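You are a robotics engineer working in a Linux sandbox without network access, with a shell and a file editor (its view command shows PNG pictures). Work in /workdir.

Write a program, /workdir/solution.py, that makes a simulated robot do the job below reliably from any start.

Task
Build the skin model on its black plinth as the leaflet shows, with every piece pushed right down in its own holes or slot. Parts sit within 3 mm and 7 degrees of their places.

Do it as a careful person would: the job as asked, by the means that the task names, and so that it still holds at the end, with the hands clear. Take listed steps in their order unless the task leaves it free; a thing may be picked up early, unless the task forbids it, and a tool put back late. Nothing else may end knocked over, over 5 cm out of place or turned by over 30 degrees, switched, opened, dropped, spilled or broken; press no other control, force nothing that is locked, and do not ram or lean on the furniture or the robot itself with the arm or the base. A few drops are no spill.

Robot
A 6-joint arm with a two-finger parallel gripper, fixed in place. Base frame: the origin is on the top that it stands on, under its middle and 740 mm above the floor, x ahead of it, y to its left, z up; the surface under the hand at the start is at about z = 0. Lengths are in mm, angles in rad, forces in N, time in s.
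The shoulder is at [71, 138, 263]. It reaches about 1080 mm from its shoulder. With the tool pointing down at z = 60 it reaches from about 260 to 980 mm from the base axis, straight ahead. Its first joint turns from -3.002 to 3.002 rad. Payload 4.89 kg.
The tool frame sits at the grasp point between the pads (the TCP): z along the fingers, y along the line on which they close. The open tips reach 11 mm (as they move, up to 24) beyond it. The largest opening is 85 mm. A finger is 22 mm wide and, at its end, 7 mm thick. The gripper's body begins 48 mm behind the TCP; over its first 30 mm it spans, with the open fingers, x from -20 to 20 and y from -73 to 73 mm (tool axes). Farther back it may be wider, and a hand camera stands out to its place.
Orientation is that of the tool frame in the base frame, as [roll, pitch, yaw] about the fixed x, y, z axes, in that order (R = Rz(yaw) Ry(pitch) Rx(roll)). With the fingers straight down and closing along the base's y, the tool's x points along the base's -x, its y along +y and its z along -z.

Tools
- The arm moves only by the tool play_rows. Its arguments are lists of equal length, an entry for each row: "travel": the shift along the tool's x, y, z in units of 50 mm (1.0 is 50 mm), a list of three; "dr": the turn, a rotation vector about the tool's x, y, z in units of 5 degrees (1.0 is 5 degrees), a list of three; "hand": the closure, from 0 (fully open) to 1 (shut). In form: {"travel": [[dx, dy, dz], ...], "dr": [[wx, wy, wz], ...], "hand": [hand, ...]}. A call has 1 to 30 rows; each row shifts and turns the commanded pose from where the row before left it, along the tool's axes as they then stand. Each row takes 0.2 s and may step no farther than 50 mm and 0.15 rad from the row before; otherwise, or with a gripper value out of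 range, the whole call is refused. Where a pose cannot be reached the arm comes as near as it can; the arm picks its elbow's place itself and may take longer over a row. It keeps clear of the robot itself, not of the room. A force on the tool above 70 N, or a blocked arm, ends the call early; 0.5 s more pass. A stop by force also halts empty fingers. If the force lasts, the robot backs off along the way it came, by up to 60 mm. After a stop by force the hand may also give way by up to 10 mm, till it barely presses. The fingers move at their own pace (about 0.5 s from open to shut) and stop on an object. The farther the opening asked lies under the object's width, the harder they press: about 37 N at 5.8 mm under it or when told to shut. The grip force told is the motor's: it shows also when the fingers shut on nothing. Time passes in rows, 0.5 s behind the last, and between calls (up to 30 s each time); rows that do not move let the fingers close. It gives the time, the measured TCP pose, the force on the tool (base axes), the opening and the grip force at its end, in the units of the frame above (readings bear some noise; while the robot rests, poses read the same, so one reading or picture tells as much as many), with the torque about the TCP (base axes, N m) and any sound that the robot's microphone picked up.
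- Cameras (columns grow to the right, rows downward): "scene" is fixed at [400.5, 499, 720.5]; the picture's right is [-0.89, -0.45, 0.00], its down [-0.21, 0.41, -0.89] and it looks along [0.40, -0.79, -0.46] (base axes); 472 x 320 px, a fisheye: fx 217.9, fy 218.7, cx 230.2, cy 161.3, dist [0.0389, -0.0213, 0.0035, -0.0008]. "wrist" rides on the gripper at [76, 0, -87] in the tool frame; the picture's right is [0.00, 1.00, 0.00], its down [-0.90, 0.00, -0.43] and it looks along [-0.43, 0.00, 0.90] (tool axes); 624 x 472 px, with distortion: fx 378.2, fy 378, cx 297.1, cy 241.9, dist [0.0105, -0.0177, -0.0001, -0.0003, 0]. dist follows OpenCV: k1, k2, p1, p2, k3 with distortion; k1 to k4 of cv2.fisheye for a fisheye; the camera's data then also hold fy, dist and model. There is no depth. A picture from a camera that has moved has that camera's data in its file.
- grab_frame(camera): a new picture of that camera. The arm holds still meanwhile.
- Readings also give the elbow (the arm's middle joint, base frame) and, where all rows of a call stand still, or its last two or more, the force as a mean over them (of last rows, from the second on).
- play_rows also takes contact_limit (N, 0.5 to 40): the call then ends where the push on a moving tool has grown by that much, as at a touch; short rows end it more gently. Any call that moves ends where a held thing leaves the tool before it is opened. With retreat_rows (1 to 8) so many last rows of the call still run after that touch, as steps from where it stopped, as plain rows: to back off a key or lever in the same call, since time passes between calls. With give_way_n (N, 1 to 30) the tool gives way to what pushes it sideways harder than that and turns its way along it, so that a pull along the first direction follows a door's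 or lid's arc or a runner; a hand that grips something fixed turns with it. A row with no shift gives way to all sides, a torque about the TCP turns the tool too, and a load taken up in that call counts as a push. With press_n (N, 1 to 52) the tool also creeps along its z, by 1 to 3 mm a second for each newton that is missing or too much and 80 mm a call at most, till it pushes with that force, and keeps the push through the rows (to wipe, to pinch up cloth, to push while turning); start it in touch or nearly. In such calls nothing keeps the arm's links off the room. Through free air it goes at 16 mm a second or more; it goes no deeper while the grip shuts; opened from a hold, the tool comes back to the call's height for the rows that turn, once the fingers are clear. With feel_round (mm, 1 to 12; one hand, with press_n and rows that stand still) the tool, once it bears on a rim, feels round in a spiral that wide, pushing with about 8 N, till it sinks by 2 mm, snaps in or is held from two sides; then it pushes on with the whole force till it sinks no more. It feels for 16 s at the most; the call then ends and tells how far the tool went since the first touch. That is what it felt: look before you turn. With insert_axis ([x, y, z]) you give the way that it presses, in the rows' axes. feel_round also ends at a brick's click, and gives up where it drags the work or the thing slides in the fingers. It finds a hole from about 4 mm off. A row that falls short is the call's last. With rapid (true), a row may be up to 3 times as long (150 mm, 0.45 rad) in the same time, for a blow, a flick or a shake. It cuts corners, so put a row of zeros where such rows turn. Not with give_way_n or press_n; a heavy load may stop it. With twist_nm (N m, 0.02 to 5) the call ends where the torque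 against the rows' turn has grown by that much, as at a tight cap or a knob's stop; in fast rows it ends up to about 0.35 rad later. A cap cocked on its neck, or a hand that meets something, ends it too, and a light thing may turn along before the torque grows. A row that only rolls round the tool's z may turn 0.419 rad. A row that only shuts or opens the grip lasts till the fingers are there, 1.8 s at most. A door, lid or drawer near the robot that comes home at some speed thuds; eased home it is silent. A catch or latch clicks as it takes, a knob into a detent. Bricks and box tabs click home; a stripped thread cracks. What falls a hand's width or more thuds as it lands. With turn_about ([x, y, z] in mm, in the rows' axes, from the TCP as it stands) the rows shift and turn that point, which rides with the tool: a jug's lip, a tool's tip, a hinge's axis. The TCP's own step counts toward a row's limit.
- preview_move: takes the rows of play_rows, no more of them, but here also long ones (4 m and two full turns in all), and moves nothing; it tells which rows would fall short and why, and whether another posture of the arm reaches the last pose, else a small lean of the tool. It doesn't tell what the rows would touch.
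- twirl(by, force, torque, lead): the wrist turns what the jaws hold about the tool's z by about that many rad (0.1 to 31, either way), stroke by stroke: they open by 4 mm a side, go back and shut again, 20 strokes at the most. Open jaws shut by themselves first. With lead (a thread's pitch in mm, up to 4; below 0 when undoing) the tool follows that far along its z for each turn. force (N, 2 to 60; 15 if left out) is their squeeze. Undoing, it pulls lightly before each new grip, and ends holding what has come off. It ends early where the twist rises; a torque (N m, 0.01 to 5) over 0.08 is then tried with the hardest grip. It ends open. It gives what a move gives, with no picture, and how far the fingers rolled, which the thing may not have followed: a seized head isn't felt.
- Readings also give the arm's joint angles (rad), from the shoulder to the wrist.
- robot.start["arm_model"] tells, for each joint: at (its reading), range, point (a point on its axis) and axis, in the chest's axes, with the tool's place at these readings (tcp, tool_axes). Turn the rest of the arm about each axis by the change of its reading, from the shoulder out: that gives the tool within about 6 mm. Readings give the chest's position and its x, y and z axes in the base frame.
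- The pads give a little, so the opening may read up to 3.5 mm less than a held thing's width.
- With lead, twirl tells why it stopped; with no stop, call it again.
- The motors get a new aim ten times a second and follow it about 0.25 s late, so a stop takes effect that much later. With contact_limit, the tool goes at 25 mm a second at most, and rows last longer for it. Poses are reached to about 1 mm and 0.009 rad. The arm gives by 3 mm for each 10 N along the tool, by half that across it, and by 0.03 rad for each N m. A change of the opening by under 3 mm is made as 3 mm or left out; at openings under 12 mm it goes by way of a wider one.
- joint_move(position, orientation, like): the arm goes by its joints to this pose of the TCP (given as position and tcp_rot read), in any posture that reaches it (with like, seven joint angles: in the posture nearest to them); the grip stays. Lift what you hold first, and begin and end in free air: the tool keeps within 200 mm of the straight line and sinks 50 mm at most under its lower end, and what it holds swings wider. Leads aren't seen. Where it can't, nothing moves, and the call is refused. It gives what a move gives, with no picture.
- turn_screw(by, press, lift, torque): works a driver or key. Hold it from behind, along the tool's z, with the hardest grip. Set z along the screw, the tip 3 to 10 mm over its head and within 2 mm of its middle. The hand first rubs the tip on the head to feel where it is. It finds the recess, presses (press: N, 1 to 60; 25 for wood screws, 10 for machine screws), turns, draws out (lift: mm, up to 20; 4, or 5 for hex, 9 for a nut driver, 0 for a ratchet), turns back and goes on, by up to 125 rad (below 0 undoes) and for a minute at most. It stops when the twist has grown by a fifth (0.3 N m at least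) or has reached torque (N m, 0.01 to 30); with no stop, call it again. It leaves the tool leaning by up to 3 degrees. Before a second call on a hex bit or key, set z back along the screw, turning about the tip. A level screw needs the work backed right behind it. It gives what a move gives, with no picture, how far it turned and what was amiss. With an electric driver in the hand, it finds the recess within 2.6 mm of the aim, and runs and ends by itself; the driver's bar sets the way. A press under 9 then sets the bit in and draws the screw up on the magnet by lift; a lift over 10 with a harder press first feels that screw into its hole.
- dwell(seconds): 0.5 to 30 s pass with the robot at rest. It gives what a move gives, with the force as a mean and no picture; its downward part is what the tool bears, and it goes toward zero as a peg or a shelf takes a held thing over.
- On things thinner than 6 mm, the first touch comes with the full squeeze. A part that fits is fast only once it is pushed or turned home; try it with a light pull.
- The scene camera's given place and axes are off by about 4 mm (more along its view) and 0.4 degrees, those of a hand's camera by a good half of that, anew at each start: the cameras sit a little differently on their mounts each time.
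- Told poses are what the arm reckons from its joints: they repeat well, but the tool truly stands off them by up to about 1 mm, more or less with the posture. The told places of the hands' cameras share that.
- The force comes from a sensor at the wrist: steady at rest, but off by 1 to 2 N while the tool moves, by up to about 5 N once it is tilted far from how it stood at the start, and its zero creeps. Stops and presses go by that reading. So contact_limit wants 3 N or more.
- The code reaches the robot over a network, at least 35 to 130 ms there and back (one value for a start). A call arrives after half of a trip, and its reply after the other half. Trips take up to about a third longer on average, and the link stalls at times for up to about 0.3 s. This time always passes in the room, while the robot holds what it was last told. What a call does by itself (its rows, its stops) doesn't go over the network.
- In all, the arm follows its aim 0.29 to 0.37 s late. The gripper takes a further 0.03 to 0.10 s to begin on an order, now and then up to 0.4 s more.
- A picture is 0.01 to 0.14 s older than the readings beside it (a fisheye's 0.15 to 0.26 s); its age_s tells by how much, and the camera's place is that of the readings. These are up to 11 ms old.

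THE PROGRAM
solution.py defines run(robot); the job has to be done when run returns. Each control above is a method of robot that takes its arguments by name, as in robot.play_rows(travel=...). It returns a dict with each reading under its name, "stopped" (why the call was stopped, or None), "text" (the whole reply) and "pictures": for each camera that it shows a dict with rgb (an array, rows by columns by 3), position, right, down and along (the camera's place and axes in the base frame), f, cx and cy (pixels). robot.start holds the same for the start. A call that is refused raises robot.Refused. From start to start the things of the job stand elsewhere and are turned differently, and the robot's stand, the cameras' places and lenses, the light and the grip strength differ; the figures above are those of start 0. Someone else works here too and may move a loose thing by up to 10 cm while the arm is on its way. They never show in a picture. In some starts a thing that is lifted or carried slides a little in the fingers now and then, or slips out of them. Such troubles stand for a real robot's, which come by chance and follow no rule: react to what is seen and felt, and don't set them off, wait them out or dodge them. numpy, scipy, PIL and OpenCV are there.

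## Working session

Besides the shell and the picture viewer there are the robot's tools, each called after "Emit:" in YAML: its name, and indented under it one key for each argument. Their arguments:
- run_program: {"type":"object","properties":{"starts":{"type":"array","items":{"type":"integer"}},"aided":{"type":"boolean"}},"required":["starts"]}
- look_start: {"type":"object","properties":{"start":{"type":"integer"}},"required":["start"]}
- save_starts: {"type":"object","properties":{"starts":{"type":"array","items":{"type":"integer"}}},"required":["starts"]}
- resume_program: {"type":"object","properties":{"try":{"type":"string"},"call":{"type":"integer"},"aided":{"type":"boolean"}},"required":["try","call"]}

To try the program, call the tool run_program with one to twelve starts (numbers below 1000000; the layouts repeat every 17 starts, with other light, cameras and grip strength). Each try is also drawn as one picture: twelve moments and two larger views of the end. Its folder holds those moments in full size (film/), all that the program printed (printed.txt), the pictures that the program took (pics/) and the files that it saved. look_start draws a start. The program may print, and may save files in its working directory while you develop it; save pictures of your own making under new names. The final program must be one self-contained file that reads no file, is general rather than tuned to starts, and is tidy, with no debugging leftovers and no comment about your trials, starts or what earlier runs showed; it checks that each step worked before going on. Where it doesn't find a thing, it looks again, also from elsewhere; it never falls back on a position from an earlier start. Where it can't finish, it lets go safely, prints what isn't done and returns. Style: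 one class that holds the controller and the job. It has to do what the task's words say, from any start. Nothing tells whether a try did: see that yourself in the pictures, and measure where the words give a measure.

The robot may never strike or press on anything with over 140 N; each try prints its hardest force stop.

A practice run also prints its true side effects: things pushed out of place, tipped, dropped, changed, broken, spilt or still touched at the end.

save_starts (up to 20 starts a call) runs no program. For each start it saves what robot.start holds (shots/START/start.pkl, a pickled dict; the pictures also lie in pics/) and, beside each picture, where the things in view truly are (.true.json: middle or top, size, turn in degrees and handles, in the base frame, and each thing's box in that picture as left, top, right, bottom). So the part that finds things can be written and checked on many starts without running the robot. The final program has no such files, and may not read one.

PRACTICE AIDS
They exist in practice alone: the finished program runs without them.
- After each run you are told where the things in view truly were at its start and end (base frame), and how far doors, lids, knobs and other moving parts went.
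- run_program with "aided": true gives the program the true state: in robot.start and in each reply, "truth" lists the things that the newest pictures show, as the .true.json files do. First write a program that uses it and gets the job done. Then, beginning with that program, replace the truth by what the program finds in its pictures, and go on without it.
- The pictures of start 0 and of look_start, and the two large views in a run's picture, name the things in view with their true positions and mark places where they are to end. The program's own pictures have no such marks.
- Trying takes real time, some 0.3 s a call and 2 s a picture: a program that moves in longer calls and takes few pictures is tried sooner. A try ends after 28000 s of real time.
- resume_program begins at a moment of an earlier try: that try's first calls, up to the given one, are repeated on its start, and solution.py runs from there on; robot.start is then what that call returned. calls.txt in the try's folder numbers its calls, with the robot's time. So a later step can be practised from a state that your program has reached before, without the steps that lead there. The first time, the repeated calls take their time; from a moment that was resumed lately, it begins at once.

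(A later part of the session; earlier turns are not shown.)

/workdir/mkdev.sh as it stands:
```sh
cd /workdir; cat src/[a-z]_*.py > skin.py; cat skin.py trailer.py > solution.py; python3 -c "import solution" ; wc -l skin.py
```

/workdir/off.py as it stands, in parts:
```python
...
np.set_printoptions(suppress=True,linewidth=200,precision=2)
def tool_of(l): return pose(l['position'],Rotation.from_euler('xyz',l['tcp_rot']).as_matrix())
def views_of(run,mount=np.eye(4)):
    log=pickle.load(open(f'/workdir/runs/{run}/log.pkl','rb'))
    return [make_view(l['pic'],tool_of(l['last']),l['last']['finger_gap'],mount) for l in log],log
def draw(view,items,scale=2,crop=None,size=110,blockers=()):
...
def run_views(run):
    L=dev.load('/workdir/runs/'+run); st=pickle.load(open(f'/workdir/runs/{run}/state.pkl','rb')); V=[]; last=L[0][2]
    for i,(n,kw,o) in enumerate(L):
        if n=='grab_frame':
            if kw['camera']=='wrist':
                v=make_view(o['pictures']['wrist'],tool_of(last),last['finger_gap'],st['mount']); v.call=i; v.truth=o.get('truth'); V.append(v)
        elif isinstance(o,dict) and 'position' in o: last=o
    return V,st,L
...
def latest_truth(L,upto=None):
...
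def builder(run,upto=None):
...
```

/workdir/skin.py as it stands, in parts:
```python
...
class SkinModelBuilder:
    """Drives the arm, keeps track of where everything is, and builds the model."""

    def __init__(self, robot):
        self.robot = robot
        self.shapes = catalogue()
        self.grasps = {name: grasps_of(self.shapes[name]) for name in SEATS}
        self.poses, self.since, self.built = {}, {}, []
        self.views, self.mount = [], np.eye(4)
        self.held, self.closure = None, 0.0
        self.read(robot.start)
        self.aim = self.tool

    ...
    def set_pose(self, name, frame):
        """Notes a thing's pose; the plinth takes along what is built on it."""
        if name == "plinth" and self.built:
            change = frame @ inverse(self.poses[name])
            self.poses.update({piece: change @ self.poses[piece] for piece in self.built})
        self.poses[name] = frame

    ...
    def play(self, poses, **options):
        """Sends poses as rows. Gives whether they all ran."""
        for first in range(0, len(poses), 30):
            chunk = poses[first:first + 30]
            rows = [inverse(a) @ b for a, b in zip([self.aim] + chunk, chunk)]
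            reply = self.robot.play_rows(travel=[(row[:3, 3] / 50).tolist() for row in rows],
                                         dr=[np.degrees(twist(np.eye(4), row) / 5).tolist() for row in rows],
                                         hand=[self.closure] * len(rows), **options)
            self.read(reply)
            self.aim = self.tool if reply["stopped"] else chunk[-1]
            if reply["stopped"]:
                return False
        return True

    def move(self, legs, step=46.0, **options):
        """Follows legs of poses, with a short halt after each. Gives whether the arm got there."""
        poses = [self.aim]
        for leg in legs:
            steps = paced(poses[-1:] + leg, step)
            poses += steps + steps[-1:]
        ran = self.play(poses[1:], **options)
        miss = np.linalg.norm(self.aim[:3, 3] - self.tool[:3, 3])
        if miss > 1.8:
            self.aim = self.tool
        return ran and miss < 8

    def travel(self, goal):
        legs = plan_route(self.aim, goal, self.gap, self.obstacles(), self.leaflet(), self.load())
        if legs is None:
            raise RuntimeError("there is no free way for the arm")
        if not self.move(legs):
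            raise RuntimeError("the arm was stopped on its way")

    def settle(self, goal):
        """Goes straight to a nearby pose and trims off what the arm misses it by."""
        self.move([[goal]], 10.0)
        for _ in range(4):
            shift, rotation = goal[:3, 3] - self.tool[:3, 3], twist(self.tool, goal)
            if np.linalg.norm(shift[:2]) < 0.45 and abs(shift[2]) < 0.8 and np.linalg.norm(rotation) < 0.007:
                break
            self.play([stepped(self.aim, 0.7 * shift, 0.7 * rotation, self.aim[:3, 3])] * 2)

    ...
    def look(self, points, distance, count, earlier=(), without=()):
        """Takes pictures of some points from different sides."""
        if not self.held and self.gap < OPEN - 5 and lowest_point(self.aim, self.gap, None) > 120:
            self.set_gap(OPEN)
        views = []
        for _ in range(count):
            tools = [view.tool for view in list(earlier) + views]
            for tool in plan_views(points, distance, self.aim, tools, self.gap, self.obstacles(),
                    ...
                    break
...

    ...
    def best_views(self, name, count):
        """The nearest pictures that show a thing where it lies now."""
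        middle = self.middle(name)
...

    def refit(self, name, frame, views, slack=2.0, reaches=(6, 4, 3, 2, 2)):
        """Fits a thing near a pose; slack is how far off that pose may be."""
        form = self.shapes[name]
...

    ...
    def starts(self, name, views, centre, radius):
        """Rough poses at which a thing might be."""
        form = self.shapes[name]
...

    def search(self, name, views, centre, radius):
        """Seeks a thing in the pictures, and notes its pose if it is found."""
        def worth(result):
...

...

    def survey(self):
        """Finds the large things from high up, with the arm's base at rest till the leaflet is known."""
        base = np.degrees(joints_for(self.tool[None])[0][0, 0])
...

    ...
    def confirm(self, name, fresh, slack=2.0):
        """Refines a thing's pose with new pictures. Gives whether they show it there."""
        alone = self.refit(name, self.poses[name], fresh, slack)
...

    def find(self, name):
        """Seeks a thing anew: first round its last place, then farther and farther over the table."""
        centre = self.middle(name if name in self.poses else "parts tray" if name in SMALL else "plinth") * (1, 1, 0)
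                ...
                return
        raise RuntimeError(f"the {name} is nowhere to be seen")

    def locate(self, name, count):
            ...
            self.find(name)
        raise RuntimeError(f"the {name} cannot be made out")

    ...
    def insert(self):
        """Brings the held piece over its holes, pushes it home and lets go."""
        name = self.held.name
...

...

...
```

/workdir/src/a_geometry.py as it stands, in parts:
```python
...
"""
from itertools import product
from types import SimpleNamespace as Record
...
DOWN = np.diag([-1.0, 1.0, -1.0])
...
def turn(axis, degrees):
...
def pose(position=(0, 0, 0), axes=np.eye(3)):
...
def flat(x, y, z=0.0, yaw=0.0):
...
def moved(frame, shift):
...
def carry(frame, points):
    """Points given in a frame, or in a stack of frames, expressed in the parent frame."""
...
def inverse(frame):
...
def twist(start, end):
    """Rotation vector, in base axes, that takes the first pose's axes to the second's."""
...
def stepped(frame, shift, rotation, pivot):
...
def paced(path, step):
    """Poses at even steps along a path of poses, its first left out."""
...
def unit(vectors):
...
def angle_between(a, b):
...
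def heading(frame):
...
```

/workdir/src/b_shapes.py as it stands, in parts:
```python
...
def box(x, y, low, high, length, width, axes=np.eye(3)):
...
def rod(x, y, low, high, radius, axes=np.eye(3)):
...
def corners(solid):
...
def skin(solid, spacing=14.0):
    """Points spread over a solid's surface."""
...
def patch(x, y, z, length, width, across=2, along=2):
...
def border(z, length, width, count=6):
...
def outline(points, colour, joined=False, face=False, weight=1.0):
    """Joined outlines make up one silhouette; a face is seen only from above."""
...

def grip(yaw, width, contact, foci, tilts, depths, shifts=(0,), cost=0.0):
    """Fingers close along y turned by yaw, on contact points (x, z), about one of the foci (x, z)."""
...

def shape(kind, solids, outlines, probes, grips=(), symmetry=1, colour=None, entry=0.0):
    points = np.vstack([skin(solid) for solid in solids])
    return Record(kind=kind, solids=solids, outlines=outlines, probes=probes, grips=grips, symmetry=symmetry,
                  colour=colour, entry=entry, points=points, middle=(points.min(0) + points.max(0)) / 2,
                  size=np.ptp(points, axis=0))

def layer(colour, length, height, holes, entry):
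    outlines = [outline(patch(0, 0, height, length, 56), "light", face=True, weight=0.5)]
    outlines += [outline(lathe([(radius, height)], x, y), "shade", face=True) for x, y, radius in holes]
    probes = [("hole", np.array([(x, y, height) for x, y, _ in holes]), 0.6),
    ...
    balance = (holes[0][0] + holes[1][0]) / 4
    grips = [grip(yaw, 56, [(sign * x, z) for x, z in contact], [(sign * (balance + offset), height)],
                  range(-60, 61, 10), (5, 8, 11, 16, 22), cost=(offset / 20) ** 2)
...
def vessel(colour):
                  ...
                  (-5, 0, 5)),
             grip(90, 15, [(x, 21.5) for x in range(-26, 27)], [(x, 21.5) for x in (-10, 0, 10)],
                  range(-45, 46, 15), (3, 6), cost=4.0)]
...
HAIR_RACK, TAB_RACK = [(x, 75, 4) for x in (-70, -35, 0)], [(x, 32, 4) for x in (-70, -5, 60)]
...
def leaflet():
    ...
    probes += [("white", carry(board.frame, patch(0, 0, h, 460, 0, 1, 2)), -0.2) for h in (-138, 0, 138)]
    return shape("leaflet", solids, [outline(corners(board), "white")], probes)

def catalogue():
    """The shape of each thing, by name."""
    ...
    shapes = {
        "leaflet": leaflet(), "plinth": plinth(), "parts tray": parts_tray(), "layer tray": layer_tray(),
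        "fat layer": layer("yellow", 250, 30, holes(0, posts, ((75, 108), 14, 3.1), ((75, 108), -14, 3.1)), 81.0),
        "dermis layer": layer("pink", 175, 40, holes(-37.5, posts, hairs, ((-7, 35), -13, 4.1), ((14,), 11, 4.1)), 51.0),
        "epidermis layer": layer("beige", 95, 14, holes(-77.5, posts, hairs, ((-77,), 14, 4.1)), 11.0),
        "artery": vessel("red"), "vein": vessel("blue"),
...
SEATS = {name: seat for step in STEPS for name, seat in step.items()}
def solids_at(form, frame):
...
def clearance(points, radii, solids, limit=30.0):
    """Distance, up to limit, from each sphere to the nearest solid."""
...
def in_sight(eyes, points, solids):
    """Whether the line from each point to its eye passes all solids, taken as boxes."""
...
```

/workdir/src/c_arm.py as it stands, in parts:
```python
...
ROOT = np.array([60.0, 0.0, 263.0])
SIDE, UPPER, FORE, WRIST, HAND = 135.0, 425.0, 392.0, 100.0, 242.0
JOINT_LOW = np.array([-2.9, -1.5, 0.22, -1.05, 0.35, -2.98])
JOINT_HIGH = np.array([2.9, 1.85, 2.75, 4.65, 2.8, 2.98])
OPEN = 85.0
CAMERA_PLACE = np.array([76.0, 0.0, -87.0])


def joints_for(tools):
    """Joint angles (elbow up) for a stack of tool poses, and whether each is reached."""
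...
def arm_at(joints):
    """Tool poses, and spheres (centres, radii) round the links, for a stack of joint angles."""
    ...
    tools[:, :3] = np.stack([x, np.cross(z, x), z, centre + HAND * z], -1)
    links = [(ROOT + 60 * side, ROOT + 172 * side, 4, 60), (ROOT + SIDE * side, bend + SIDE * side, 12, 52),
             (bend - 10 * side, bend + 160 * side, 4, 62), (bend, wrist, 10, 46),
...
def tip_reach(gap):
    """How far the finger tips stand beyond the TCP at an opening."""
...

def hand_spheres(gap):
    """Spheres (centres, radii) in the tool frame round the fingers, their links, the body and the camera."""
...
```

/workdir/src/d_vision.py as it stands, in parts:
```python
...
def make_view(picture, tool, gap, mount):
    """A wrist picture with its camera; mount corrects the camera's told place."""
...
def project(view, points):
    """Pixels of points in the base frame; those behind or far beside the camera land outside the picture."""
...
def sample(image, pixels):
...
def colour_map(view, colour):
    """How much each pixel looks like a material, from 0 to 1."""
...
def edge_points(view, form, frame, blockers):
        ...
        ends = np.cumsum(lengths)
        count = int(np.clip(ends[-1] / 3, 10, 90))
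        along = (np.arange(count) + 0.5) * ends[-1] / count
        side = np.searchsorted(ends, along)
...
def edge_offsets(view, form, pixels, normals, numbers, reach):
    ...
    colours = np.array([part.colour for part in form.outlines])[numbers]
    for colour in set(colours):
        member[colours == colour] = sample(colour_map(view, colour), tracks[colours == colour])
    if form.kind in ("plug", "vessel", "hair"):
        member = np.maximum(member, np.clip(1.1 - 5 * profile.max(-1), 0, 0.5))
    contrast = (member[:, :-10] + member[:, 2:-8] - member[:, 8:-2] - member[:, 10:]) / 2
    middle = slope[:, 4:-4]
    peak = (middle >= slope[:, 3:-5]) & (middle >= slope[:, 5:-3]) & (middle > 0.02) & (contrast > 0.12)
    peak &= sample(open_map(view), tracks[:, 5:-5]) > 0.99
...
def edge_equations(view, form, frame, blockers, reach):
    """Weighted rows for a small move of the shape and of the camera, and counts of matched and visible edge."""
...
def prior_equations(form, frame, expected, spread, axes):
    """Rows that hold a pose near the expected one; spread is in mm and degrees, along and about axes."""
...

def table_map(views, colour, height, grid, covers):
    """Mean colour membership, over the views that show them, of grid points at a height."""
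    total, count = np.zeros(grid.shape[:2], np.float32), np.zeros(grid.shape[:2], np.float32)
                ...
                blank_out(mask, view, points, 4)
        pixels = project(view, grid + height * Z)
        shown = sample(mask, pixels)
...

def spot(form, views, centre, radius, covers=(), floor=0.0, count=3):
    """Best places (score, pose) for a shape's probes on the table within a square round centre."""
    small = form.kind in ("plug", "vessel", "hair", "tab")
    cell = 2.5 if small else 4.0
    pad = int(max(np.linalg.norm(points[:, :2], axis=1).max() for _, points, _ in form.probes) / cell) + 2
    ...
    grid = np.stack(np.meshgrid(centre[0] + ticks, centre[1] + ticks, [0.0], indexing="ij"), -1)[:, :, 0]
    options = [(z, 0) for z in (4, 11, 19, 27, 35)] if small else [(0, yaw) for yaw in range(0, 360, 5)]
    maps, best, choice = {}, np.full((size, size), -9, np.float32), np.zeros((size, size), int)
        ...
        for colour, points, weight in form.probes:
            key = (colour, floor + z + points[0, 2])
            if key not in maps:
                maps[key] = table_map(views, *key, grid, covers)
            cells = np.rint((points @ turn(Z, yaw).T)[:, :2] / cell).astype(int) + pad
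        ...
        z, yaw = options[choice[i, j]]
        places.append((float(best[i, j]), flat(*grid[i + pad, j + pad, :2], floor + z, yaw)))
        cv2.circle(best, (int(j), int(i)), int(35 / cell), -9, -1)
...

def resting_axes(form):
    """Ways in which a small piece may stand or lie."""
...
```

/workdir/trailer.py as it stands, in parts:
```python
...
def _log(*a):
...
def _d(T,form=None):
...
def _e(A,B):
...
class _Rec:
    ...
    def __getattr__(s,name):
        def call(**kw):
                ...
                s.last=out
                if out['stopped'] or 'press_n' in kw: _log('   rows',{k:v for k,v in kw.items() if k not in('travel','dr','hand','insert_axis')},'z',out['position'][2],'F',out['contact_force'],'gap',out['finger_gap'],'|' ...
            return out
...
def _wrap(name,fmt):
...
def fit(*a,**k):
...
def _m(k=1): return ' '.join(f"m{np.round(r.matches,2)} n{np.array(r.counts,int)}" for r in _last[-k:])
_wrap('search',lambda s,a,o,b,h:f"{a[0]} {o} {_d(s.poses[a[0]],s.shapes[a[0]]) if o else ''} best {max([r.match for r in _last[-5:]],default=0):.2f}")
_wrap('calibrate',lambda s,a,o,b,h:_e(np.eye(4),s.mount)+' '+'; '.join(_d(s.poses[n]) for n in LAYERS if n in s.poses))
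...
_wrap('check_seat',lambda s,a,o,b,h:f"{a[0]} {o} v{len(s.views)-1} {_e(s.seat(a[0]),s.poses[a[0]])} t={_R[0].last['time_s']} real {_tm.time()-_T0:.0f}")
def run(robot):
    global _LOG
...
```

```bash
cd /workdir; cat > src/e_planning.py <<'E'
# ---------------------------------------------------------------- planning
# A room holds the solids to keep clear of, the span that the base may turn in, the fingers' gap,
# and the points of the load in the tool frame.

TABLE = box(0, 0, -100, 0, 4000, 4000)
STAND = [box(0, -40, 66, 102, 310, 350), rod(0, 0, 0, 66, 125)]
COLUMN = rod(ROOT[0], ROOT[1], 100, 340, 80)
PLAY = 6.0
TRAVEL_HEIGHT = 150.0


def grasps_of(form):
    """Tool poses in a thing's own frame, with the width that each grips and its cost."""
    tools, widths, costs = [], [], []
    for style in form.grips:
        centres, radii = hand_spheres(style.width + 1)
        for (x, z), tilt, depth, shift in style.ways:
            axes = turn(Y, tilt) @ DOWN
            tip = np.array([x, 0, z]) + axes @ (shift, 0, depth)
            local = (style.contact - tip) @ axes
            touched = local[(np.abs(local[:, 0]) <= 9.5) & (local[:, 2] <= -1.5) & (local[:, 2] >= -34)]
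            firmness = np.sqrt(touched.var(0).sum()) if len(touched) > 3 else 0.0
            tool = style.frame @ pose(tip - tip_reach(style.width) * axes[:, 2], axes)
            if firmness > 1.1 and clearance(carry(tool, centres), radii, form.solids, 1.0).min() > 0:
                tools.append(tool)
                widths.append(style.width)
                costs.append(style.cost + 6 / firmness + (touched[:, 0].mean() / 8) ** 2)
    return Record(tools=np.array(tools), widths=np.array(widths, float), costs=np.array(costs))


def base_span(points, base):
    """The span round a base angle in which the shoulder's housing keeps clear of some points."""
    angles = np.linspace(JOINT_LOW[0], JOINT_HIGH[0], 291)
    local = (points - ROOT) @ Rotation.from_rotvec(angles[:, None] * Z).as_matrix()
    blocked = angles[clearance(local, 0, [SHOULDER]).min(1) < 7]
    free = np.setdiff1d(angles, blocked)
    inside = free[np.abs(free - base).argmin()]
    low, high = blocked[blocked < inside].max(initial=-np.pi), blocked[blocked > inside].min(initial=np.pi)
    return min(low, base - 0.01), max(high, base + 0.01)


def margins(tools, room):
    """Free distance round the finger tips, the rest of the hand with its load, and the arm's links."""
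    joints, reached = joints_for(tools)
    reached &= (joints[:, 0] > room.span[0]) & (joints[:, 0] < room.span[1])
    result = np.full((3, len(tools)), -np.inf)
    if reached.any():
        centres, radii = hand_spheres(room.gap)
        tips = centres[:, 2] > -22
        body, sizes = np.vstack([centres[~tips], room.load]), np.r_[radii[~tips], np.zeros(len(room.load))]
        tools, solids = tools[reached], room.solids + [COLUMN]
        result[:, reached] = [clearance(carry(tools, centres[tips]), radii[tips], solids, 16.0).min(-1),
                              clearance(carry(tools, body), sizes, solids, 20.0).min(-1),
                              clearance(*arm_at(joints[reached])[1:], room.solids, 30.0).min(-1)]
    return result


def shortfall(margin, least, wanted):
    """A cost that is zero where there is the wanted margin, one at the least, and infinite below."""
    return np.where(margin < least, np.inf, (np.maximum(wanted - margin, 0) / (wanted - least)) ** 2)


def lean_cost(tools):
    lean = angle_between(tools[..., :3, 2], -Z)
    return np.where(lean > 72, np.inf, (lean / 40) ** 2)


def strain(tools, room):
    """How awkward each tool pose is; infinite where it is out of reach or something is in the way."""
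    joints = joints_for(tools)[0]
    tips, body, links = margins(tools, room)
    spare = np.minimum(joints - JOINT_LOW, JOINT_HIGH - joints).min(-1)
    spare = np.minimum(spare, 3 * np.minimum(joints[:, 0] - room.span[0], room.span[1] - joints[:, 0]))
    return (4 * shortfall(tips, 0.2, 3.5) + 4 * shortfall(body, 2, 14) + 4 * shortfall(links, 6, 30)
            + 2 * shortfall(spare, 0.04, 0.4))


def end_costs(tools, rises, room):
    """Cost of each tool pose as one end of a transfer, which the hand reaches and leaves vertically."""
    cost = lean_cost(tools) + (angle_between(tools[:, :3, :3] @ unit(CAMERA_PLACE - 30 * Z), Z) / 75) ** 4
    worst = np.zeros(len(tools))
    for rise in rises:
        left = np.isfinite(cost + worst)
        worst[left] = np.maximum(worst[left], strain(moved(tools[left], rise * Z), room))
    return cost + worst


def plan_transfer(form, grasps, source, target, room, limit=np.inf):
    """The best grasp, as a tool pose in the thing's frame for each end, to take it from source to target."""
    spins = np.array([flat(0, 0, 0, 360 * k / form.symmetry) for k in range(form.symmetry)])
    spun = spins @ grasps.tools[:, None]
    ends = [(source @ spun, (0, 20, 60)), (target @ spun, (0, form.entry / 2, form.entry + 25))]
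    bound = grasps.costs + sum(lean_cost(tools).min(1) for tools, _ in ends)
    best, batch = None, max(10, 240 // form.symmetry)
    for width in np.unique(grasps.widths):
        opened = Record(**vars(room) | {"gap": width + PLAY})
        order = [k for k in np.argsort(bound) if grasps.widths[k] == width]
        for first in range(0, len(order), batch):
            chosen, costs = np.array(order[first:first + batch]), []
            chosen = chosen[bound[chosen] < limit - 0.3]
            for tools, rises in ends:
                costs.append(end_costs(tools[chosen].reshape(-1, 4, 4), rises, opened).reshape(-1, form.symmetry))
                possible = np.isfinite(costs[-1]).any(1)
                chosen, costs = chosen[possible], [cost[possible] for cost in costs]
            totals = grasps.costs[chosen] + costs[0].min(1) + costs[1].min(1)
            if totals.min(initial=np.inf) < limit:
                k, limit = totals.argmin(), totals.min()
                best = Record(cost=limit, width=width, pick=spun[chosen[k], costs[0][k].argmin()],
                              place=spun[chosen[k], costs[1][k].argmin()])
    return best


def lowest_point(tool, room):
    centres, radii = hand_spheres(room.gap)
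    return min(np.min(carry(tool, centres)[:, 2] - radii), carry(tool, room.load)[:, 2].min(initial=np.inf))


def path_margin(path, room):
    """The least free distance along a path of tool poses."""
    tools = np.array(path)
    if np.abs(np.diff(joints_for(tools)[0], axis=0)).max(initial=0) > 0.5:
        return -np.inf
    return margins(tools, room).min()


def way_up(start, height, room):
    """Poses from start up to where the hand and its load are above a height, and by how much the way is too tight."""
    rise = height - lowest_point(start, room)
    if rise <= 0:
        return [start], 0.0
    wanted = min(path_margin([start], room) - 1, 8.0)
    pulls = [pull * unit((ROOT - start[:3, 3]) * (1, 1, 0)) for pull in (0, 30, 70, 130, -50)]
    steps = [0 * X] + [turn(Z, yaw) @ X * size for size in (45, 100) for yaw in range(0, 360, 45)]
    best, most = [start], -np.inf
    for step, pull in product(steps, pulls):
        corners_passed = [start, moved(start, step), moved(start, step + pull + rise * Z)]
        margin = path_margin([start] + paced(corners_passed, 15), room)
        if margin > most + 0.5:
            best, most = corners_passed, margin
        if margin >= wanted:
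            break
    return best, max(wanted - most, 0.0) if most > min(wanted, 1.5) - 1 else np.inf


def plan_route(start, goal, room):
    """Legs, each a list of poses, that lead up from start, across by the joints and down to goal."""
    best, least = None, np.inf
    for height in TRAVEL_HEIGHT + np.array([0, 50, 120, 220]):
        (up, tight_up), (down, tight_down) = way_up(start, height, room), way_up(goal, height, room)
        first, last = joints_for(np.array([up[-1], down[-1]]))[0]
        count = int(np.max(np.abs(last - first) / (0.025, 0.025, 0.03, 0.045, 0.045, 0.065))) + 2
        across = list(arm_at(np.linspace(first, last, count))[0])
        margin = path_margin(across, room)
        sag = height - 30 - min(lowest_point(tool, room) for tool in across[::5])
        tight = tight_up + tight_down + max(15 - margin, 0) + max(sag, 0) / 20
        if margin > 2 and tight < least:
            best, least = [[tool] for tool in up[1:]] + [across] + [[tool] for tool in down[-2::-1]], tight
        if least == 0:
            break
    return best


def plan_views(points, distance, slant, current, earlier, blockers, room):
    """Tool poses, best first, from which the wrist camera sees the points, unlike the earlier tool poses."""
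    target = points.mean(0)
    leans = [np.eye(3)] + [turn(turn(Z, yaw) @ X, lean) for lean in (18, 36) for yaw in range(0, 360, 45)]
    axes = np.array([lean @ turn(Z, yaw) @ DOWN for lean in leans for yaw in range(0, 360, 24)] * 4)
    ranges = np.repeat([1.0, 1.25, 1.6, 2.0], len(axes) // 4)
    sights = axes @ unit(np.array([-0.25, 0, 1]))
    eyes = target - sights * distance * ranges[:, None]
    tools = np.tile(np.eye(4), (len(axes), 1, 1))
    tools[:, :3, :3], tools[:, :3, 3] = axes, eyes - axes @ CAMERA_PLACE
    joints, usable = joints_for(tools)
    usable &= (tools[:, 2, 3] > 135) & (joints[:, 0] > room.span[0]) & (joints[:, 0] < room.span[1])
    tools, joints, sights, eyes, ranges = (a[usable] for a in (tools, joints, sights, eyes, ranges))
    cost = 4 * (ranges - 1) + ((angle_between(sights, -Z) - slant) / 20) ** 2
    cost += np.abs(joints - joints_for(current[None])[0]) @ (0.4, 0.4, 0.4, 0.4, 0.4, 0.25)
    for tool in earlier:
        cost += 4 * np.exp(-(angle_between(sights, target - carry(tool, CAMERA_PLACE)) / 32) ** 2)
        cost += np.exp(-(angle_between(tools[:, :3, 0], tool[:3, 0]) / 45) ** 2)
    cost += 8 * (1 - in_sight(eyes[:, None], points[None, ::len(points) // 12 + 1], blockers).mean(1))
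    order = np.argsort(cost)[:200]
    cost = cost[order] + 2 * strain(tools[order], room)
    return [tools[order[k]] for k in np.argsort(cost)[:6] if np.isfinite(cost[k])]


E
python3 - <<'E'
p='src/c_arm.py'; s=open(p).read()
s=s.replace("CAMERA_PLACE = np.array([76.0, 0.0, -87.0])\n","CAMERA_PLACE = np.array([76.0, 0.0, -87.0])\nSHOULDER = rod(0, 105, -105, 105, 60, turn(X, 90))\n")
s=s.replace("links = [(ROOT + 60 * side, ROOT + 172 * side, 4, 60), (ROOT + SIDE * side, bend + SIDE * side, 12, 52),","links = [(ROOT + (bend - ROOT) / 5 + SIDE * side, bend + SIDE * side, 10, 52),")
s=s.replace("def hand_spheres(gap):","@lru_cache(64)\ndef hand_spheres(gap):")
open(p,'w').write(s)
p='src/a_geometry.py'; s=open(p).read()
s=s.replace("from itertools import product","from functools import lru_cache\nfrom itertools import product")
open(p,'w').write(s)
p='src/b_shapes.py'; s=open(p).read()
a=s.index("def grip("); b=s.index("def shape(")
s=s[:a]+'''def grip(frame, width, contact, foci, tilts, depths, shifts=(0,), cost=0.0):
    """Fingers close along a frame's y, on contact points (x, z), with their tips round one of the foci (x, z)."""
    return Record(frame=frame, width=width, contact=np.insert(np.array(contact, float), 1, 0, axis=1),
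                  ways=list(product(foci, tilts, depths, shifts)), cost=cost)


'''+s[b:]
s=s.replace("grip(yaw, 56,","grip(flat(0, 0, 0, yaw), 56,").replace("grip(0, ","grip(pose(), ").replace("grip(90, ","grip(flat(0, 0, 0, 90), ")
s=s.replace('''outlines = [outline(patch(0, 0, height, length, 56), "light", face=True, weight=0.5)]
''','''outlines = [outline(patch(0, 0, height, length, 56, 2, 6), "any", face=True, weight=0.5)]
''')
s=s.replace('''    return shape("leaflet", solids, [outline(corners(board), "white")], probes)''','''    grips = [grip(board.frame @ flat(0, 0, 0, yaw), 4, list(product(range(-99, 100, 3), range(110, 152, 3))),
                  [(x, 152.5) for x in (0, -40, 40, -80, 80)], (0, -20, 20), (22,)) for yaw in (0, 180)]
    return shape("leaflet", solids, [outline(corners(board), "white")], probes, grips)''')
s=s.replace('''    return Record(kind=kind,''','''    return Record(kind=kind, small=kind in ("plug", "vessel", "hair", "tab"),''')
s=s.replace(''' solids=solids, outlines=outlines, probes=probes, grips=grips, symmetry=symmetry,
                  colour=colour, entry=entry, points=points, middle=(points.min(0) + points.max(0)) / 2,
                  size=np.ptp(points, axis=0))''',''' solids=solids, outlines=outlines,
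                  probes=probes, grips=grips, symmetry=symmetry, colour=colour, entry=entry, points=points,
                  middle=(points.min(0) + points.max(0)) / 2, size=np.ptp(points, axis=0))''')
open(p,'w').write(s)
p='src/d_vision.py'; s=open(p).read()
s=s.replace('''        count = int(np.clip(ends[-1] / 3, 10, 90))
''','''        count = int(np.clip(ends[-1] / 3, 10, 90) * np.clip(ends[-1] / 900, 1, 8))
''')
s=s.replace('''    for colour in set(colours):
        member[colours == colour] = sample(colour_map(view, colour), tracks[colours == colour])
    if form.kind in ("plug", "vessel", "hair"):''','''    for colour in set(colours) - {"any"}:
        member[colours == colour] = sample(colour_map(view, colour), tracks[colours == colour])
    if form.kind in ("plug", "vessel", "hair"):''')
s=s.replace('''    middle = slope[:, 4:-4]
''','''    contrast[colours == "any"] = np.linalg.norm(profile[:, 2:-8] - profile[:, 8:-2], axis=-1)[colours == "any"]
    middle = slope[:, 4:-4]
''')
s=s.replace('''    small = form.kind in ("plug", "vessel", "hair", "tab")
    cell = 2.5 if small else 4.0''','''    cell = 2.5 if form.small else 4.0''')
s=s.replace('''    options = [(z, 0) for z in (4, 11, 19, 27, 35)] if small else [(0, yaw) for yaw in range(0, 360, 5)]''','''    options = list(product(floors, [0] if form.small else range(0, 360, 5)))''')
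s=s.replace("covers=(), floor=0.0, count=3):","covers, floors, count):").replace("key = (colour, floor + z + points[0, 2])","key = (colour, z + points[0, 2])")
s=s.replace("maps[key] = table_map(views, *key, grid, covers)","maps[key] = table_map(views, colour, grid + key[1] * Z, covers)").replace("floor + z, yaw)))","z, yaw)))")
s=s.replace("def table_map(views, colour, height, grid, covers):","def table_map(views, colour, grid, covers):").replace("of grid points at a height.","of a grid of points.").replace("project(view, grid + height * Z)","project(view, grid)")
a=s.index("def resting_axes")
s=s[:a]+'''def blob_middle(form, views, middle, covers):
    """The middle of the volume near a point that has the shape's colour in the pictures."""
    reach = form.size.max() / 2 + 8
    ticks = np.linspace(-reach, reach, 27)
    ball = np.stack(np.meshgrid(ticks, ticks, ticks), -1).reshape(27, -1, 3)
    for _ in range(3):
        share = table_map(views, form.colour, middle + ball, covers)
        share *= (np.linalg.norm(ball, axis=-1) < reach) & (ball[..., 2] + middle[2] > 0)
        weights = np.maximum(share - 0.72 * share.max(), 1e-9)
        middle = middle + np.tensordot(weights, ball, 2) / weights.sum()
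    return middle


RESTS = {"plug": (0, 90, 180), "vessel": (0, 81), "hair": (90,), "tab": (90,), "layer": (0,)}


def resting_axes(form):
    """Ways in which a small piece may stand, lean or lie."""
    if form.kind == "vessel":
        return [turn(Z, yaw) @ turn(Y, tilt) for tilt in (0, 35, -35, 81, -81, 120, -120) for yaw in range(0, 180, 30)]
    tilts = {"plug": (35, 90, 140), "hair": (90, 70), "tab": (0, 90)}[form.kind]
    leaning = [turn(Z, yaw) @ turn(X, tilt) for tilt in tilts for yaw in range(0, 360, 15 if form.kind == "hair" else 30)]
    return leaning + [turn(X, tilt) for tilt in (0, 180) if form.kind == "plug"]


'''
open(p,'w').write(s)
E
cat > src/f_job.py <<'E'
# ---------------------------------------------------------------- the job

FIXTURES = ["parts tray", "plinth", "layer tray", "leaflet"]
LAYERS = ["fat layer", "dermis layer", "epidermis layer"]
SMALL = [name for name in SEATS if name not in LAYERS]
MATCH = 0.45


class SkinModelBuilder:
    """Drives the arm, keeps track of where everything is, and builds the model.

    A step that does not work out raises RuntimeError; the piece is then looked for and tried again.
    """

    def __init__(self, robot):
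        self.robot = robot
        self.shapes = catalogue()
        self.grasps = {name: grasps_of(form) for name, form in self.shapes.items() if form.grips}
        self.poses, self.since, self.lost, self.built = {}, {}, {}, []
        self.views, self.mount = [], np.eye(4)
        self.held, self.closure = None, 0.0
        self.read(robot.start)
        self.aim = self.tool

    # ------------------------------------------------------------ what is where

    def solids(self, *without):
        return [solid for name, frame in self.poses.items() if name not in without
                for solid in solids_at(self.shapes[name], frame)]

    def span(self, leaflet):
        """The base angles that keep the shoulder off the leaflet, were it at this pose."""
        edge = skin(self.shapes["leaflet"].solids[0], 10.0)
        edge = edge[edge[:, 2] > ROOT[2] - 75]
        return base_span(carry(leaflet, edge), joints_for(self.tool[None])[0][0, 0])

    def room(self, *without):
        guarded = "leaflet" in self.poses
        load = carry(self.held.pose, self.shapes[self.held.name].points) if self.held else np.zeros((0, 3))
        return Record(solids=[TABLE] + STAND + self.solids(*without), gap=round(self.gap), load=load,
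                      span=self.span(self.poses["leaflet"]) if guarded else (-np.pi, np.pi))

    def seat(self, name):
        carrier, place = SEATS[name]
        return self.poses[carrier] @ pose(place)

    def middle(self, name):
        return carry(self.poses[name], self.shapes[name].middle)

    def set_pose(self, name, frame):
        """Notes a thing's pose; the plinth takes along what is built on it."""
        if name == "plinth" and self.built:
            change = frame @ inverse(self.poses[name])
            self.poses.update({piece: change @ self.poses[piece] for piece in self.built})
        self.poses[name] = frame

    def is_seated(self, name):
        form = self.shapes[name]
        miss = inverse(self.seat(name)) @ self.poses[name]
        shift, tilt = carry(miss, form.middle) - form.middle, angle_between(miss[:3, 2], Z)
        period = 360 / form.symmetry
        yaw = abs((heading(miss) + period / 2) % period - period / 2) if form.symmetry <= 2 else 0.0
        return np.linalg.norm(shift[:2]) < 2.2 and abs(shift[2]) < 2.0 and max(tilt, yaw) < 6

    # ------------------------------------------------------------ moving

    def read(self, reply):
        self.tool = pose(reply["position"], Rotation.from_euler("xyz", reply["tcp_rot"]).as_matrix())
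        self.gap = float(reply["finger_gap"])
        self.force = np.array(reply["contact_force"], float)

    def play(self, poses, **options):
        """Sends poses as rows. Gives whether they all ran."""
        for first in range(0, len(poses), 30):
            chunk = poses[first:first + 30]
            rows = [inverse(a) @ b for a, b in zip([self.aim] + chunk, chunk)]
            reply = self.robot.play_rows(travel=[(row[:3, 3] / 50).tolist() for row in rows],
                                         dr=[np.degrees(twist(np.eye(4), row) / 5).tolist() for row in rows],
                                         hand=[self.closure] * len(rows), **options)
            self.read(reply)
            self.aim = self.tool if reply["stopped"] else chunk[-1]
            if self.held and self.closure == 1 and self.gap < 0.4 * self.held.gap:
                self.note_drop()
            if reply["stopped"]:
                return False
        return True

    def note_drop(self):
        name, self.held = self.held.name, None
        self.lost[name] = self.tool[:3, 3] * (1, 1, 0)
        raise RuntimeError(f"the {name} slipped out of the fingers")

    def move(self, legs, step=46.0, **options):
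        """Follows legs of poses, with a short halt after each. Gives whether the arm got there."""
        poses = [self.aim]
        for leg in legs:
            steps = paced(poses[-1:] + leg, step)
            poses += steps + steps[-1:]
        ran = self.play(poses[1:], **options)
        miss = np.linalg.norm(self.aim[:3, 3] - self.tool[:3, 3])
        if miss > 1.8:
            self.aim = self.tool
        return ran and miss < 8

    def travel(self, goal):
        legs = plan_route(self.aim, goal, self.room())
        if legs is None:
            raise RuntimeError("there is no free way for the arm")
        if not self.move(legs):
            raise RuntimeError("the arm was stopped on its way")

    def settle(self, goal):
        """Goes straight to a nearby pose and trims off what the arm misses it by."""
        self.move([[goal]], 12.0)
        for _ in range(3):
            shift, rotation = goal[:3, 3] - self.tool[:3, 3], twist(self.tool, goal)
            if np.linalg.norm(shift[:2]) < 0.55 and np.linalg.norm(rotation) < 0.009:
                break
            self.play([stepped(self.aim, 0.6 * shift, 0.6 * rotation, self.aim[:3, 3])] * 2)

    def rise(self, height):
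        self.move([[moved(self.aim, height * Z)]], 14.0)

    def lower(self, level, limit=5.0):
        """Goes down to a height of the tool, or till something is touched. Gives the height left."""
        depth = max(self.tool[2, 3] - level, 0.5)
        self.play(paced([self.aim, moved(self.aim, -depth * Z)], 4.0), contact_limit=limit)
        return self.tool[2, 3] - level

    def press(self, force, **options):
        """Pushes straight down with a force, then eases off."""
        down = self.aim[:3, :3].T @ -Z
        self.play([self.aim] * 5, press_n=force, insert_axis=down.tolist(), **options)
        self.aim = self.tool
        self.play([moved(self.aim, max(self.force[2], 0) / 2.6 * Z)] * 2)
        self.aim = self.tool

    def set_gap(self, gap):
        self.closure = float(np.clip(1 - gap / OPEN, 0, 1))
        self.play([self.aim] * 2)

    # ------------------------------------------------------------ looking

    def snap(self):
        view = make_view(self.robot.grab_frame(camera="wrist")["pictures"]["wrist"], self.tool, self.gap, self.mount)
        if self.held:
            view.load = solids_at(self.shapes[self.held.name], self.tool @ self.held.pose)
        for old in self.views[:-8]:
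            old.maps.clear()
        view.number = len(self.views)
        self.views.append(view)
        return view

    def look(self, points, distance, slant, count, without=()):
        """Takes pictures of some points from different sides."""
        views = []
        for _ in range(count):
            room = self.room()
            tools = plan_views(points, distance, slant, self.aim, [view.tool for view in views],
                               self.solids(*without), room)
            legs = next(filter(None, (plan_route(self.aim, tool, room) for tool in tools)), None)
            if legs and self.move(legs):
                views.append(self.snap())
        return views

    def best_views(self, name, count):
        """The nearest pictures that show a thing where it lies now."""
        middle = self.middle(name)
        views = [view for view in self.views[self.since[name]:]
                 if np.all(np.abs(project(view, middle) - view.centre) < 0.9 * view.centre)]
        return sorted(views, key=lambda view: np.linalg.norm(view.camera[:3, 3] - middle))[:count]

    def blockers(self, name, frame):
        """The solids that may hide a thing at this pose."""
        if name != "plinth" or not self.built:
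            return self.solids(name)
        change = frame @ inverse(self.poses[name])
        riding = [solid for piece in self.built for solid in solids_at(self.shapes[piece], change @ self.poses[piece])]
        return self.solids(name, *self.built) + riding

    def refit(self, name, frame, views, slack=2.0, reaches=(6, 4, 3, 2, 2)):
        """Fits a thing near a pose; slack is how far off that pose may be."""
        form = self.shapes[name]
        if form.small:
            spread = (slack, slack, slack, 3 * slack, 3 * slack, 0.1 if form.symmetry > 2 else 3 * slack)
        elif name in LAYERS:
            spread = (slack, slack, slack, slack / 2, slack / 2, slack / 2)
        else:
            spread = (slack, slack, 0.5, 0.05, 0.05, slack / 2)
        return fit(form, frame, views, self.blockers(name, frame), spread, reaches, frame[:3, :3])

    def at_rest(self, name, result, views):
        """The same fit with the piece standing or lying squarely, where the pictures bear that out."""
        form, frame = self.shapes[name], result.pose
        tilt = angle_between(frame[:3, 2], Z)
        excess = min((tilt - rest for rest in RESTS.get(form.kind, ())), key=abs, default=90)
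        if abs(excess) > (12 if form.small else 2):
            return result
        frame = stepped(frame, 0, unit(np.cross(frame[:3, 2], Z)) * np.radians(excess), carry(frame, form.middle))
        yaw = 0.1 if form.symmetry > 2 and abs(frame[2, 2]) > 0.9 else 3.0
        square = fit(form, frame, views, self.blockers(name, frame), (2, 2, 2, 0.03, 0.03, yaw), (4, 3, 2, 2))
        return square if square.match > result.match - 0.035 else result

    def oddness(self, name, frame):
        """By how much a piece at this pose would sink into things, float over them or be off balance."""
        form = self.shapes[name]
        points = carry(frame, form.points)
        gaps = clearance(points, 0, [TABLE] + self.solids(name))
        if frame[2, 2] > 0.97 and points[:, 2].min() > 0:
            gaps = np.where(form.points[:, 2] <= form.entry, np.maximum(gaps, 0), gaps)
        support = cv2.convexHull(points[gaps < max(gaps.min(), 0) + 3, :2].astype(np.float32))
        overhang = -cv2.pointPolygonTest(support, carry(frame, form.middle)[:2].tolist(), True)
        return max(abs(gaps.min()) - 2, 0) + np.clip(overhang - 3, 0, 4) / 2

    def starts(self, name, views, centre, radius):
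        """Rough poses at which a thing might be."""
        form = self.shapes[name]
        alike = [other for other in self.poses if other != name and self.shapes[other].colour in (form.colour, "hair")]
        covers = [carry(self.poses[other], self.shapes[other].points) for other in alike if form.small]
        if "leaflet" in self.poses and name != "leaflet":
            covers.append(carry(self.poses["leaflet"], self.shapes["leaflet"].outlines[0].points))
        floors = range(4, 116 if self.built else 40, 8) if form.small else (4, 14, 24) if name in LAYERS else (0,)
        places = spot(form, views, centre, radius, covers, floors, 2 if form.small else 5)
        places = [place for score, place in places if score > max(0.12, 0.6 * places[0][0])]
        if not form.small:
            return [place @ flat(0, 0, 0, yaw) for place in places for yaw in (0, 180)]
        middles = [blob_middle(form, views, place[:3, 3], covers) for place in places]
        frames = [pose(middle - axes @ form.middle, axes) for middle in middles for axes in resting_axes(form)]
        if form.kind in ("hair", "tab") and "parts tray" in self.poses:
            racked = [self.poses["parts tray"] @ pose(p) for p in (HAIR_RACK if form.kind == "hair" else TAB_RACK)]
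            frames += [frame for frame in racked
                       if all(np.linalg.norm(frame[:3, 3] - self.poses[other][:3, 3]) > 12 for other in alike)]
        return frames

    def worth(self, name, result):
        oddness = self.oddness(name, result.pose) if name in SMALL else 0.0
        return result.match * result.seen / (result.seen + 20) - 0.03 * oddness

    def search(self, name, views, centre, radius):
        """Seeks a thing in the pictures, and notes its pose if it is found."""
        worth = partial(self.worth, name)
        rough = [self.refit(name, frame, views, 8.0, (11, 7, 4)) for frame in self.starts(name, views, centre, radius)]
        fine = [self.refit(name, result.pose, views, 5.0) for result in sorted(rough, key=worth)[-6:]]
        best = max((self.at_rest(name, result, views) for result in fine), key=worth, default=None)
        if best is None or worth(best) < 0.36:
            return False
        self.set_pose(name, best.pose)
        self.since[name] = views[0].number
        self.lost.pop(name, None)
        return True

    def confirm(self, name, fresh, slack=2.0):
        """Refines a thing's pose with new pictures. Gives whether they show it there."""
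        alone = self.refit(name, self.poses[name], fresh, slack)
        if alone.seen < 10 or alone.match < MATCH:
            return False
        views = fresh + [view for view in self.best_views(name, 4) if view.number < fresh[0].number][:3]
        joint = self.refit(name, self.poses[name], views, slack)
        if np.dot(joint.matches[:len(fresh)], joint.counts[:len(fresh)]) < 0.8 * alone.match * alone.seen:
            joint, views, self.since[name] = alone, fresh, fresh[0].number
        self.set_pose(name, self.at_rest(name, joint, views).pose)
        return True

    def find(self, name):
        """Seeks a thing anew: first round its last place, then farther and farther over the table."""
        known = name if name in self.poses else "parts tray" if name in SMALL else "plinth"
        centre = self.lost.get(name, self.middle(known) * (1, 1, 0))
        if not self.held:
            self.set_gap(OPEN)
        for offset in [0 * X] + [turn(Z, yaw) @ X * 280 for yaw in range(0, 360, 60)]:
            views = self.look((centre + offset + 20 * Z)[None], 380, 22, 3, [name])
            if views and self.search(name, views, centre + offset, 220):
                return
        raise RuntimeError(f"the {name} is nowhere to be seen")

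    def locate(self, name, count=2):
        """Makes sure of a thing's pose from close by. Gives the pictures."""
        form = self.shapes[name]
        for _ in range(3):
            if name in self.poses and name not in self.lost:
                points = carry(self.poses[name], np.vstack([part.points for part in form.outlines]))
                views = self.look(points, 200 + 0.4 * form.size.max(), 38 if form.small else 25, count, [name])
                if views and self.confirm(name, views, 2.0 if name in SEATS else 4.0):
                    return views
            self.find(name)
        raise RuntimeError(f"the {name} cannot be made out")

    def survey(self):
        """Finds the large things from high up, with the arm's base at rest till the leaflet is known."""
        base = np.degrees(joints_for(self.tool[None])[0][0, 0])
        centre = self.tool[:3, 3]
        self.rise(max(420 - centre[2], 1))
        for count, (yaw, lean) in enumerate(((70, 10), (0, 0), (-70, 10), (-120, 15), (-35, 30), (35, 30), (130, 15))):
            axes = turn(Z, base + yaw) @ turn(Y, -lean) @ DOWN
            self.travel(pose(turn(Z, base) @ (430, 138, 800) + HAND * axes[:, 2], axes))
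            self.snap()
            if count >= 3 and all([name in self.poses or self.search(name, self.views, centre, 700) for name in FIXTURES]):
                return
        raise RuntimeError("the plinth, the trays and the leaflet are not all in sight")

    def calibrate(self, views, names):
        """Learns how the camera sits on the hand from pictures of the same things from several sides."""
        trust = 1 / np.r_[[2.5] * 3, [0.005] * 3]
        for reach in (8, 6, 4, 3, 2, 2, 2):
            blocks = [np.c_[np.diag(trust), np.zeros((6, 6 * len(names)))]]
            values = [-trust * np.r_[self.mount[:3, 3], twist(np.eye(4), self.mount)]]
            for number, name in enumerate(names):
                form, frame = self.shapes[name], self.poses[name]
                level = flat(*frame[:3, 3], heading(frame))
                rows, wanted = prior_equations(form, frame, level, (9, 9, 3, 0.1, 0.1, 5), np.eye(3))
                equations = [(rows, np.zeros((6, 6)), wanted)]
                equations += [edge_equations(view, form, frame, self.solids(name), reach)[:3] for view in views]
                for by_shape, by_camera, wanted in equations:
                    blocks.append(np.c_[by_camera, np.kron(np.eye(len(names))[number], by_shape)])
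                    values.append(wanted)
            steps = np.linalg.lstsq(np.vstack(blocks), np.concatenate(values), rcond=None)[0].reshape(-1, 6)
            self.mount = self.mount @ stepped(np.eye(4), steps[0, :3], steps[0, 3:], np.zeros(3))
            for name, step in zip(names, steps[1:]):
                self.poses[name] = stepped(self.poses[name], step[:3], step[3:], self.middle(name))
            for view in self.views:
                view.camera = view.told @ self.mount
        for view in self.views:
            view.maps.clear()
        for name in FIXTURES:
            self.poses[name] = self.refit(name, self.poses[name], self.best_views(name, 5), 4.0).pose

    def study_layers(self, count):
        views = self.look(carry(self.poses["layer tray"], border(30, 160, 160)), 280, 25, count, LAYERS)
        for name in LAYERS:
            if name not in self.poses:
                self.search(name, views, self.middle("layer tray"), 220)
        self.calibrate(self.views, ["plinth"] + [name for name in LAYERS if name in self.poses])

    def study_small_pieces(self):
        tray = self.poses["parts tray"]
        views = self.look(carry(tray, border(20, 200, 200)), 400, 25, 4, ["parts tray"])
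        self.confirm("parts tray", views)
        for name in SMALL[::-1]:
            self.search(name, views, self.middle("parts tray"), 300)

    # ------------------------------------------------------------ handling

    def widest_gap(self, tool, width, room):
        """The widest opening round a thing that leaves the fingers clear of its neighbours."""
        gaps = [width + extra for extra in (16, 12, 9)]
        roomy = [gap for gap in gaps if margins(tool[None], Record(**vars(room) | {"gap": gap, "load": room.load[:0]})).min() > 2.5]
        return max(roomy, default=width + PLAY)

    def grasp(self, name, plan):
        """Closes the fingers on a thing with the planned grasp."""
        tool = self.poses[name] @ plan.pick
        self.set_gap(self.widest_gap(tool, plan.width, self.room(name)))
        self.travel(moved(tool, 45 * Z))
        if not self.confirm(name, [self.snap()]):
            raise RuntimeError(f"the {name} is no longer where it was")
        tool = self.poses[name] @ plan.pick
        self.settle(moved(tool, 30 * Z))
        opening, blocked = self.gap, self.lower(tool[2, 3]) > 2.0
        if not blocked:
            self.set_gap(0)
        if blocked or not 0.75 * plan.width - 2 < self.gap < plan.width + 3:
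            self.set_gap(opening)
            self.rise(45)
            raise RuntimeError(f"the fingers missed the {name}")
        miss = inverse(self.tool) @ self.poses.pop(name) @ plan.pick
        miss = pose(miss[:3, 3] * (1, 0, 1), turn(Y, np.degrees(twist(np.eye(4), miss)[1])))
        self.held = Record(name=name, pose=miss @ inverse(plan.pick), spin=plan.place @ inverse(plan.pick),
                           gap=self.gap, width=plan.width)

    def lift(self):
        """Raises the held piece till it is free of what it stood on or in."""
        room, heights = self.room(), np.arange(8, 73, 4)
        gaps = [clearance(carry(moved(self.tool, height * Z), room.load), 0, room.solids, 10.0).min() for height in heights]
        self.rise(heights[np.argmax(gaps)])

    def tool_for(self, frame):
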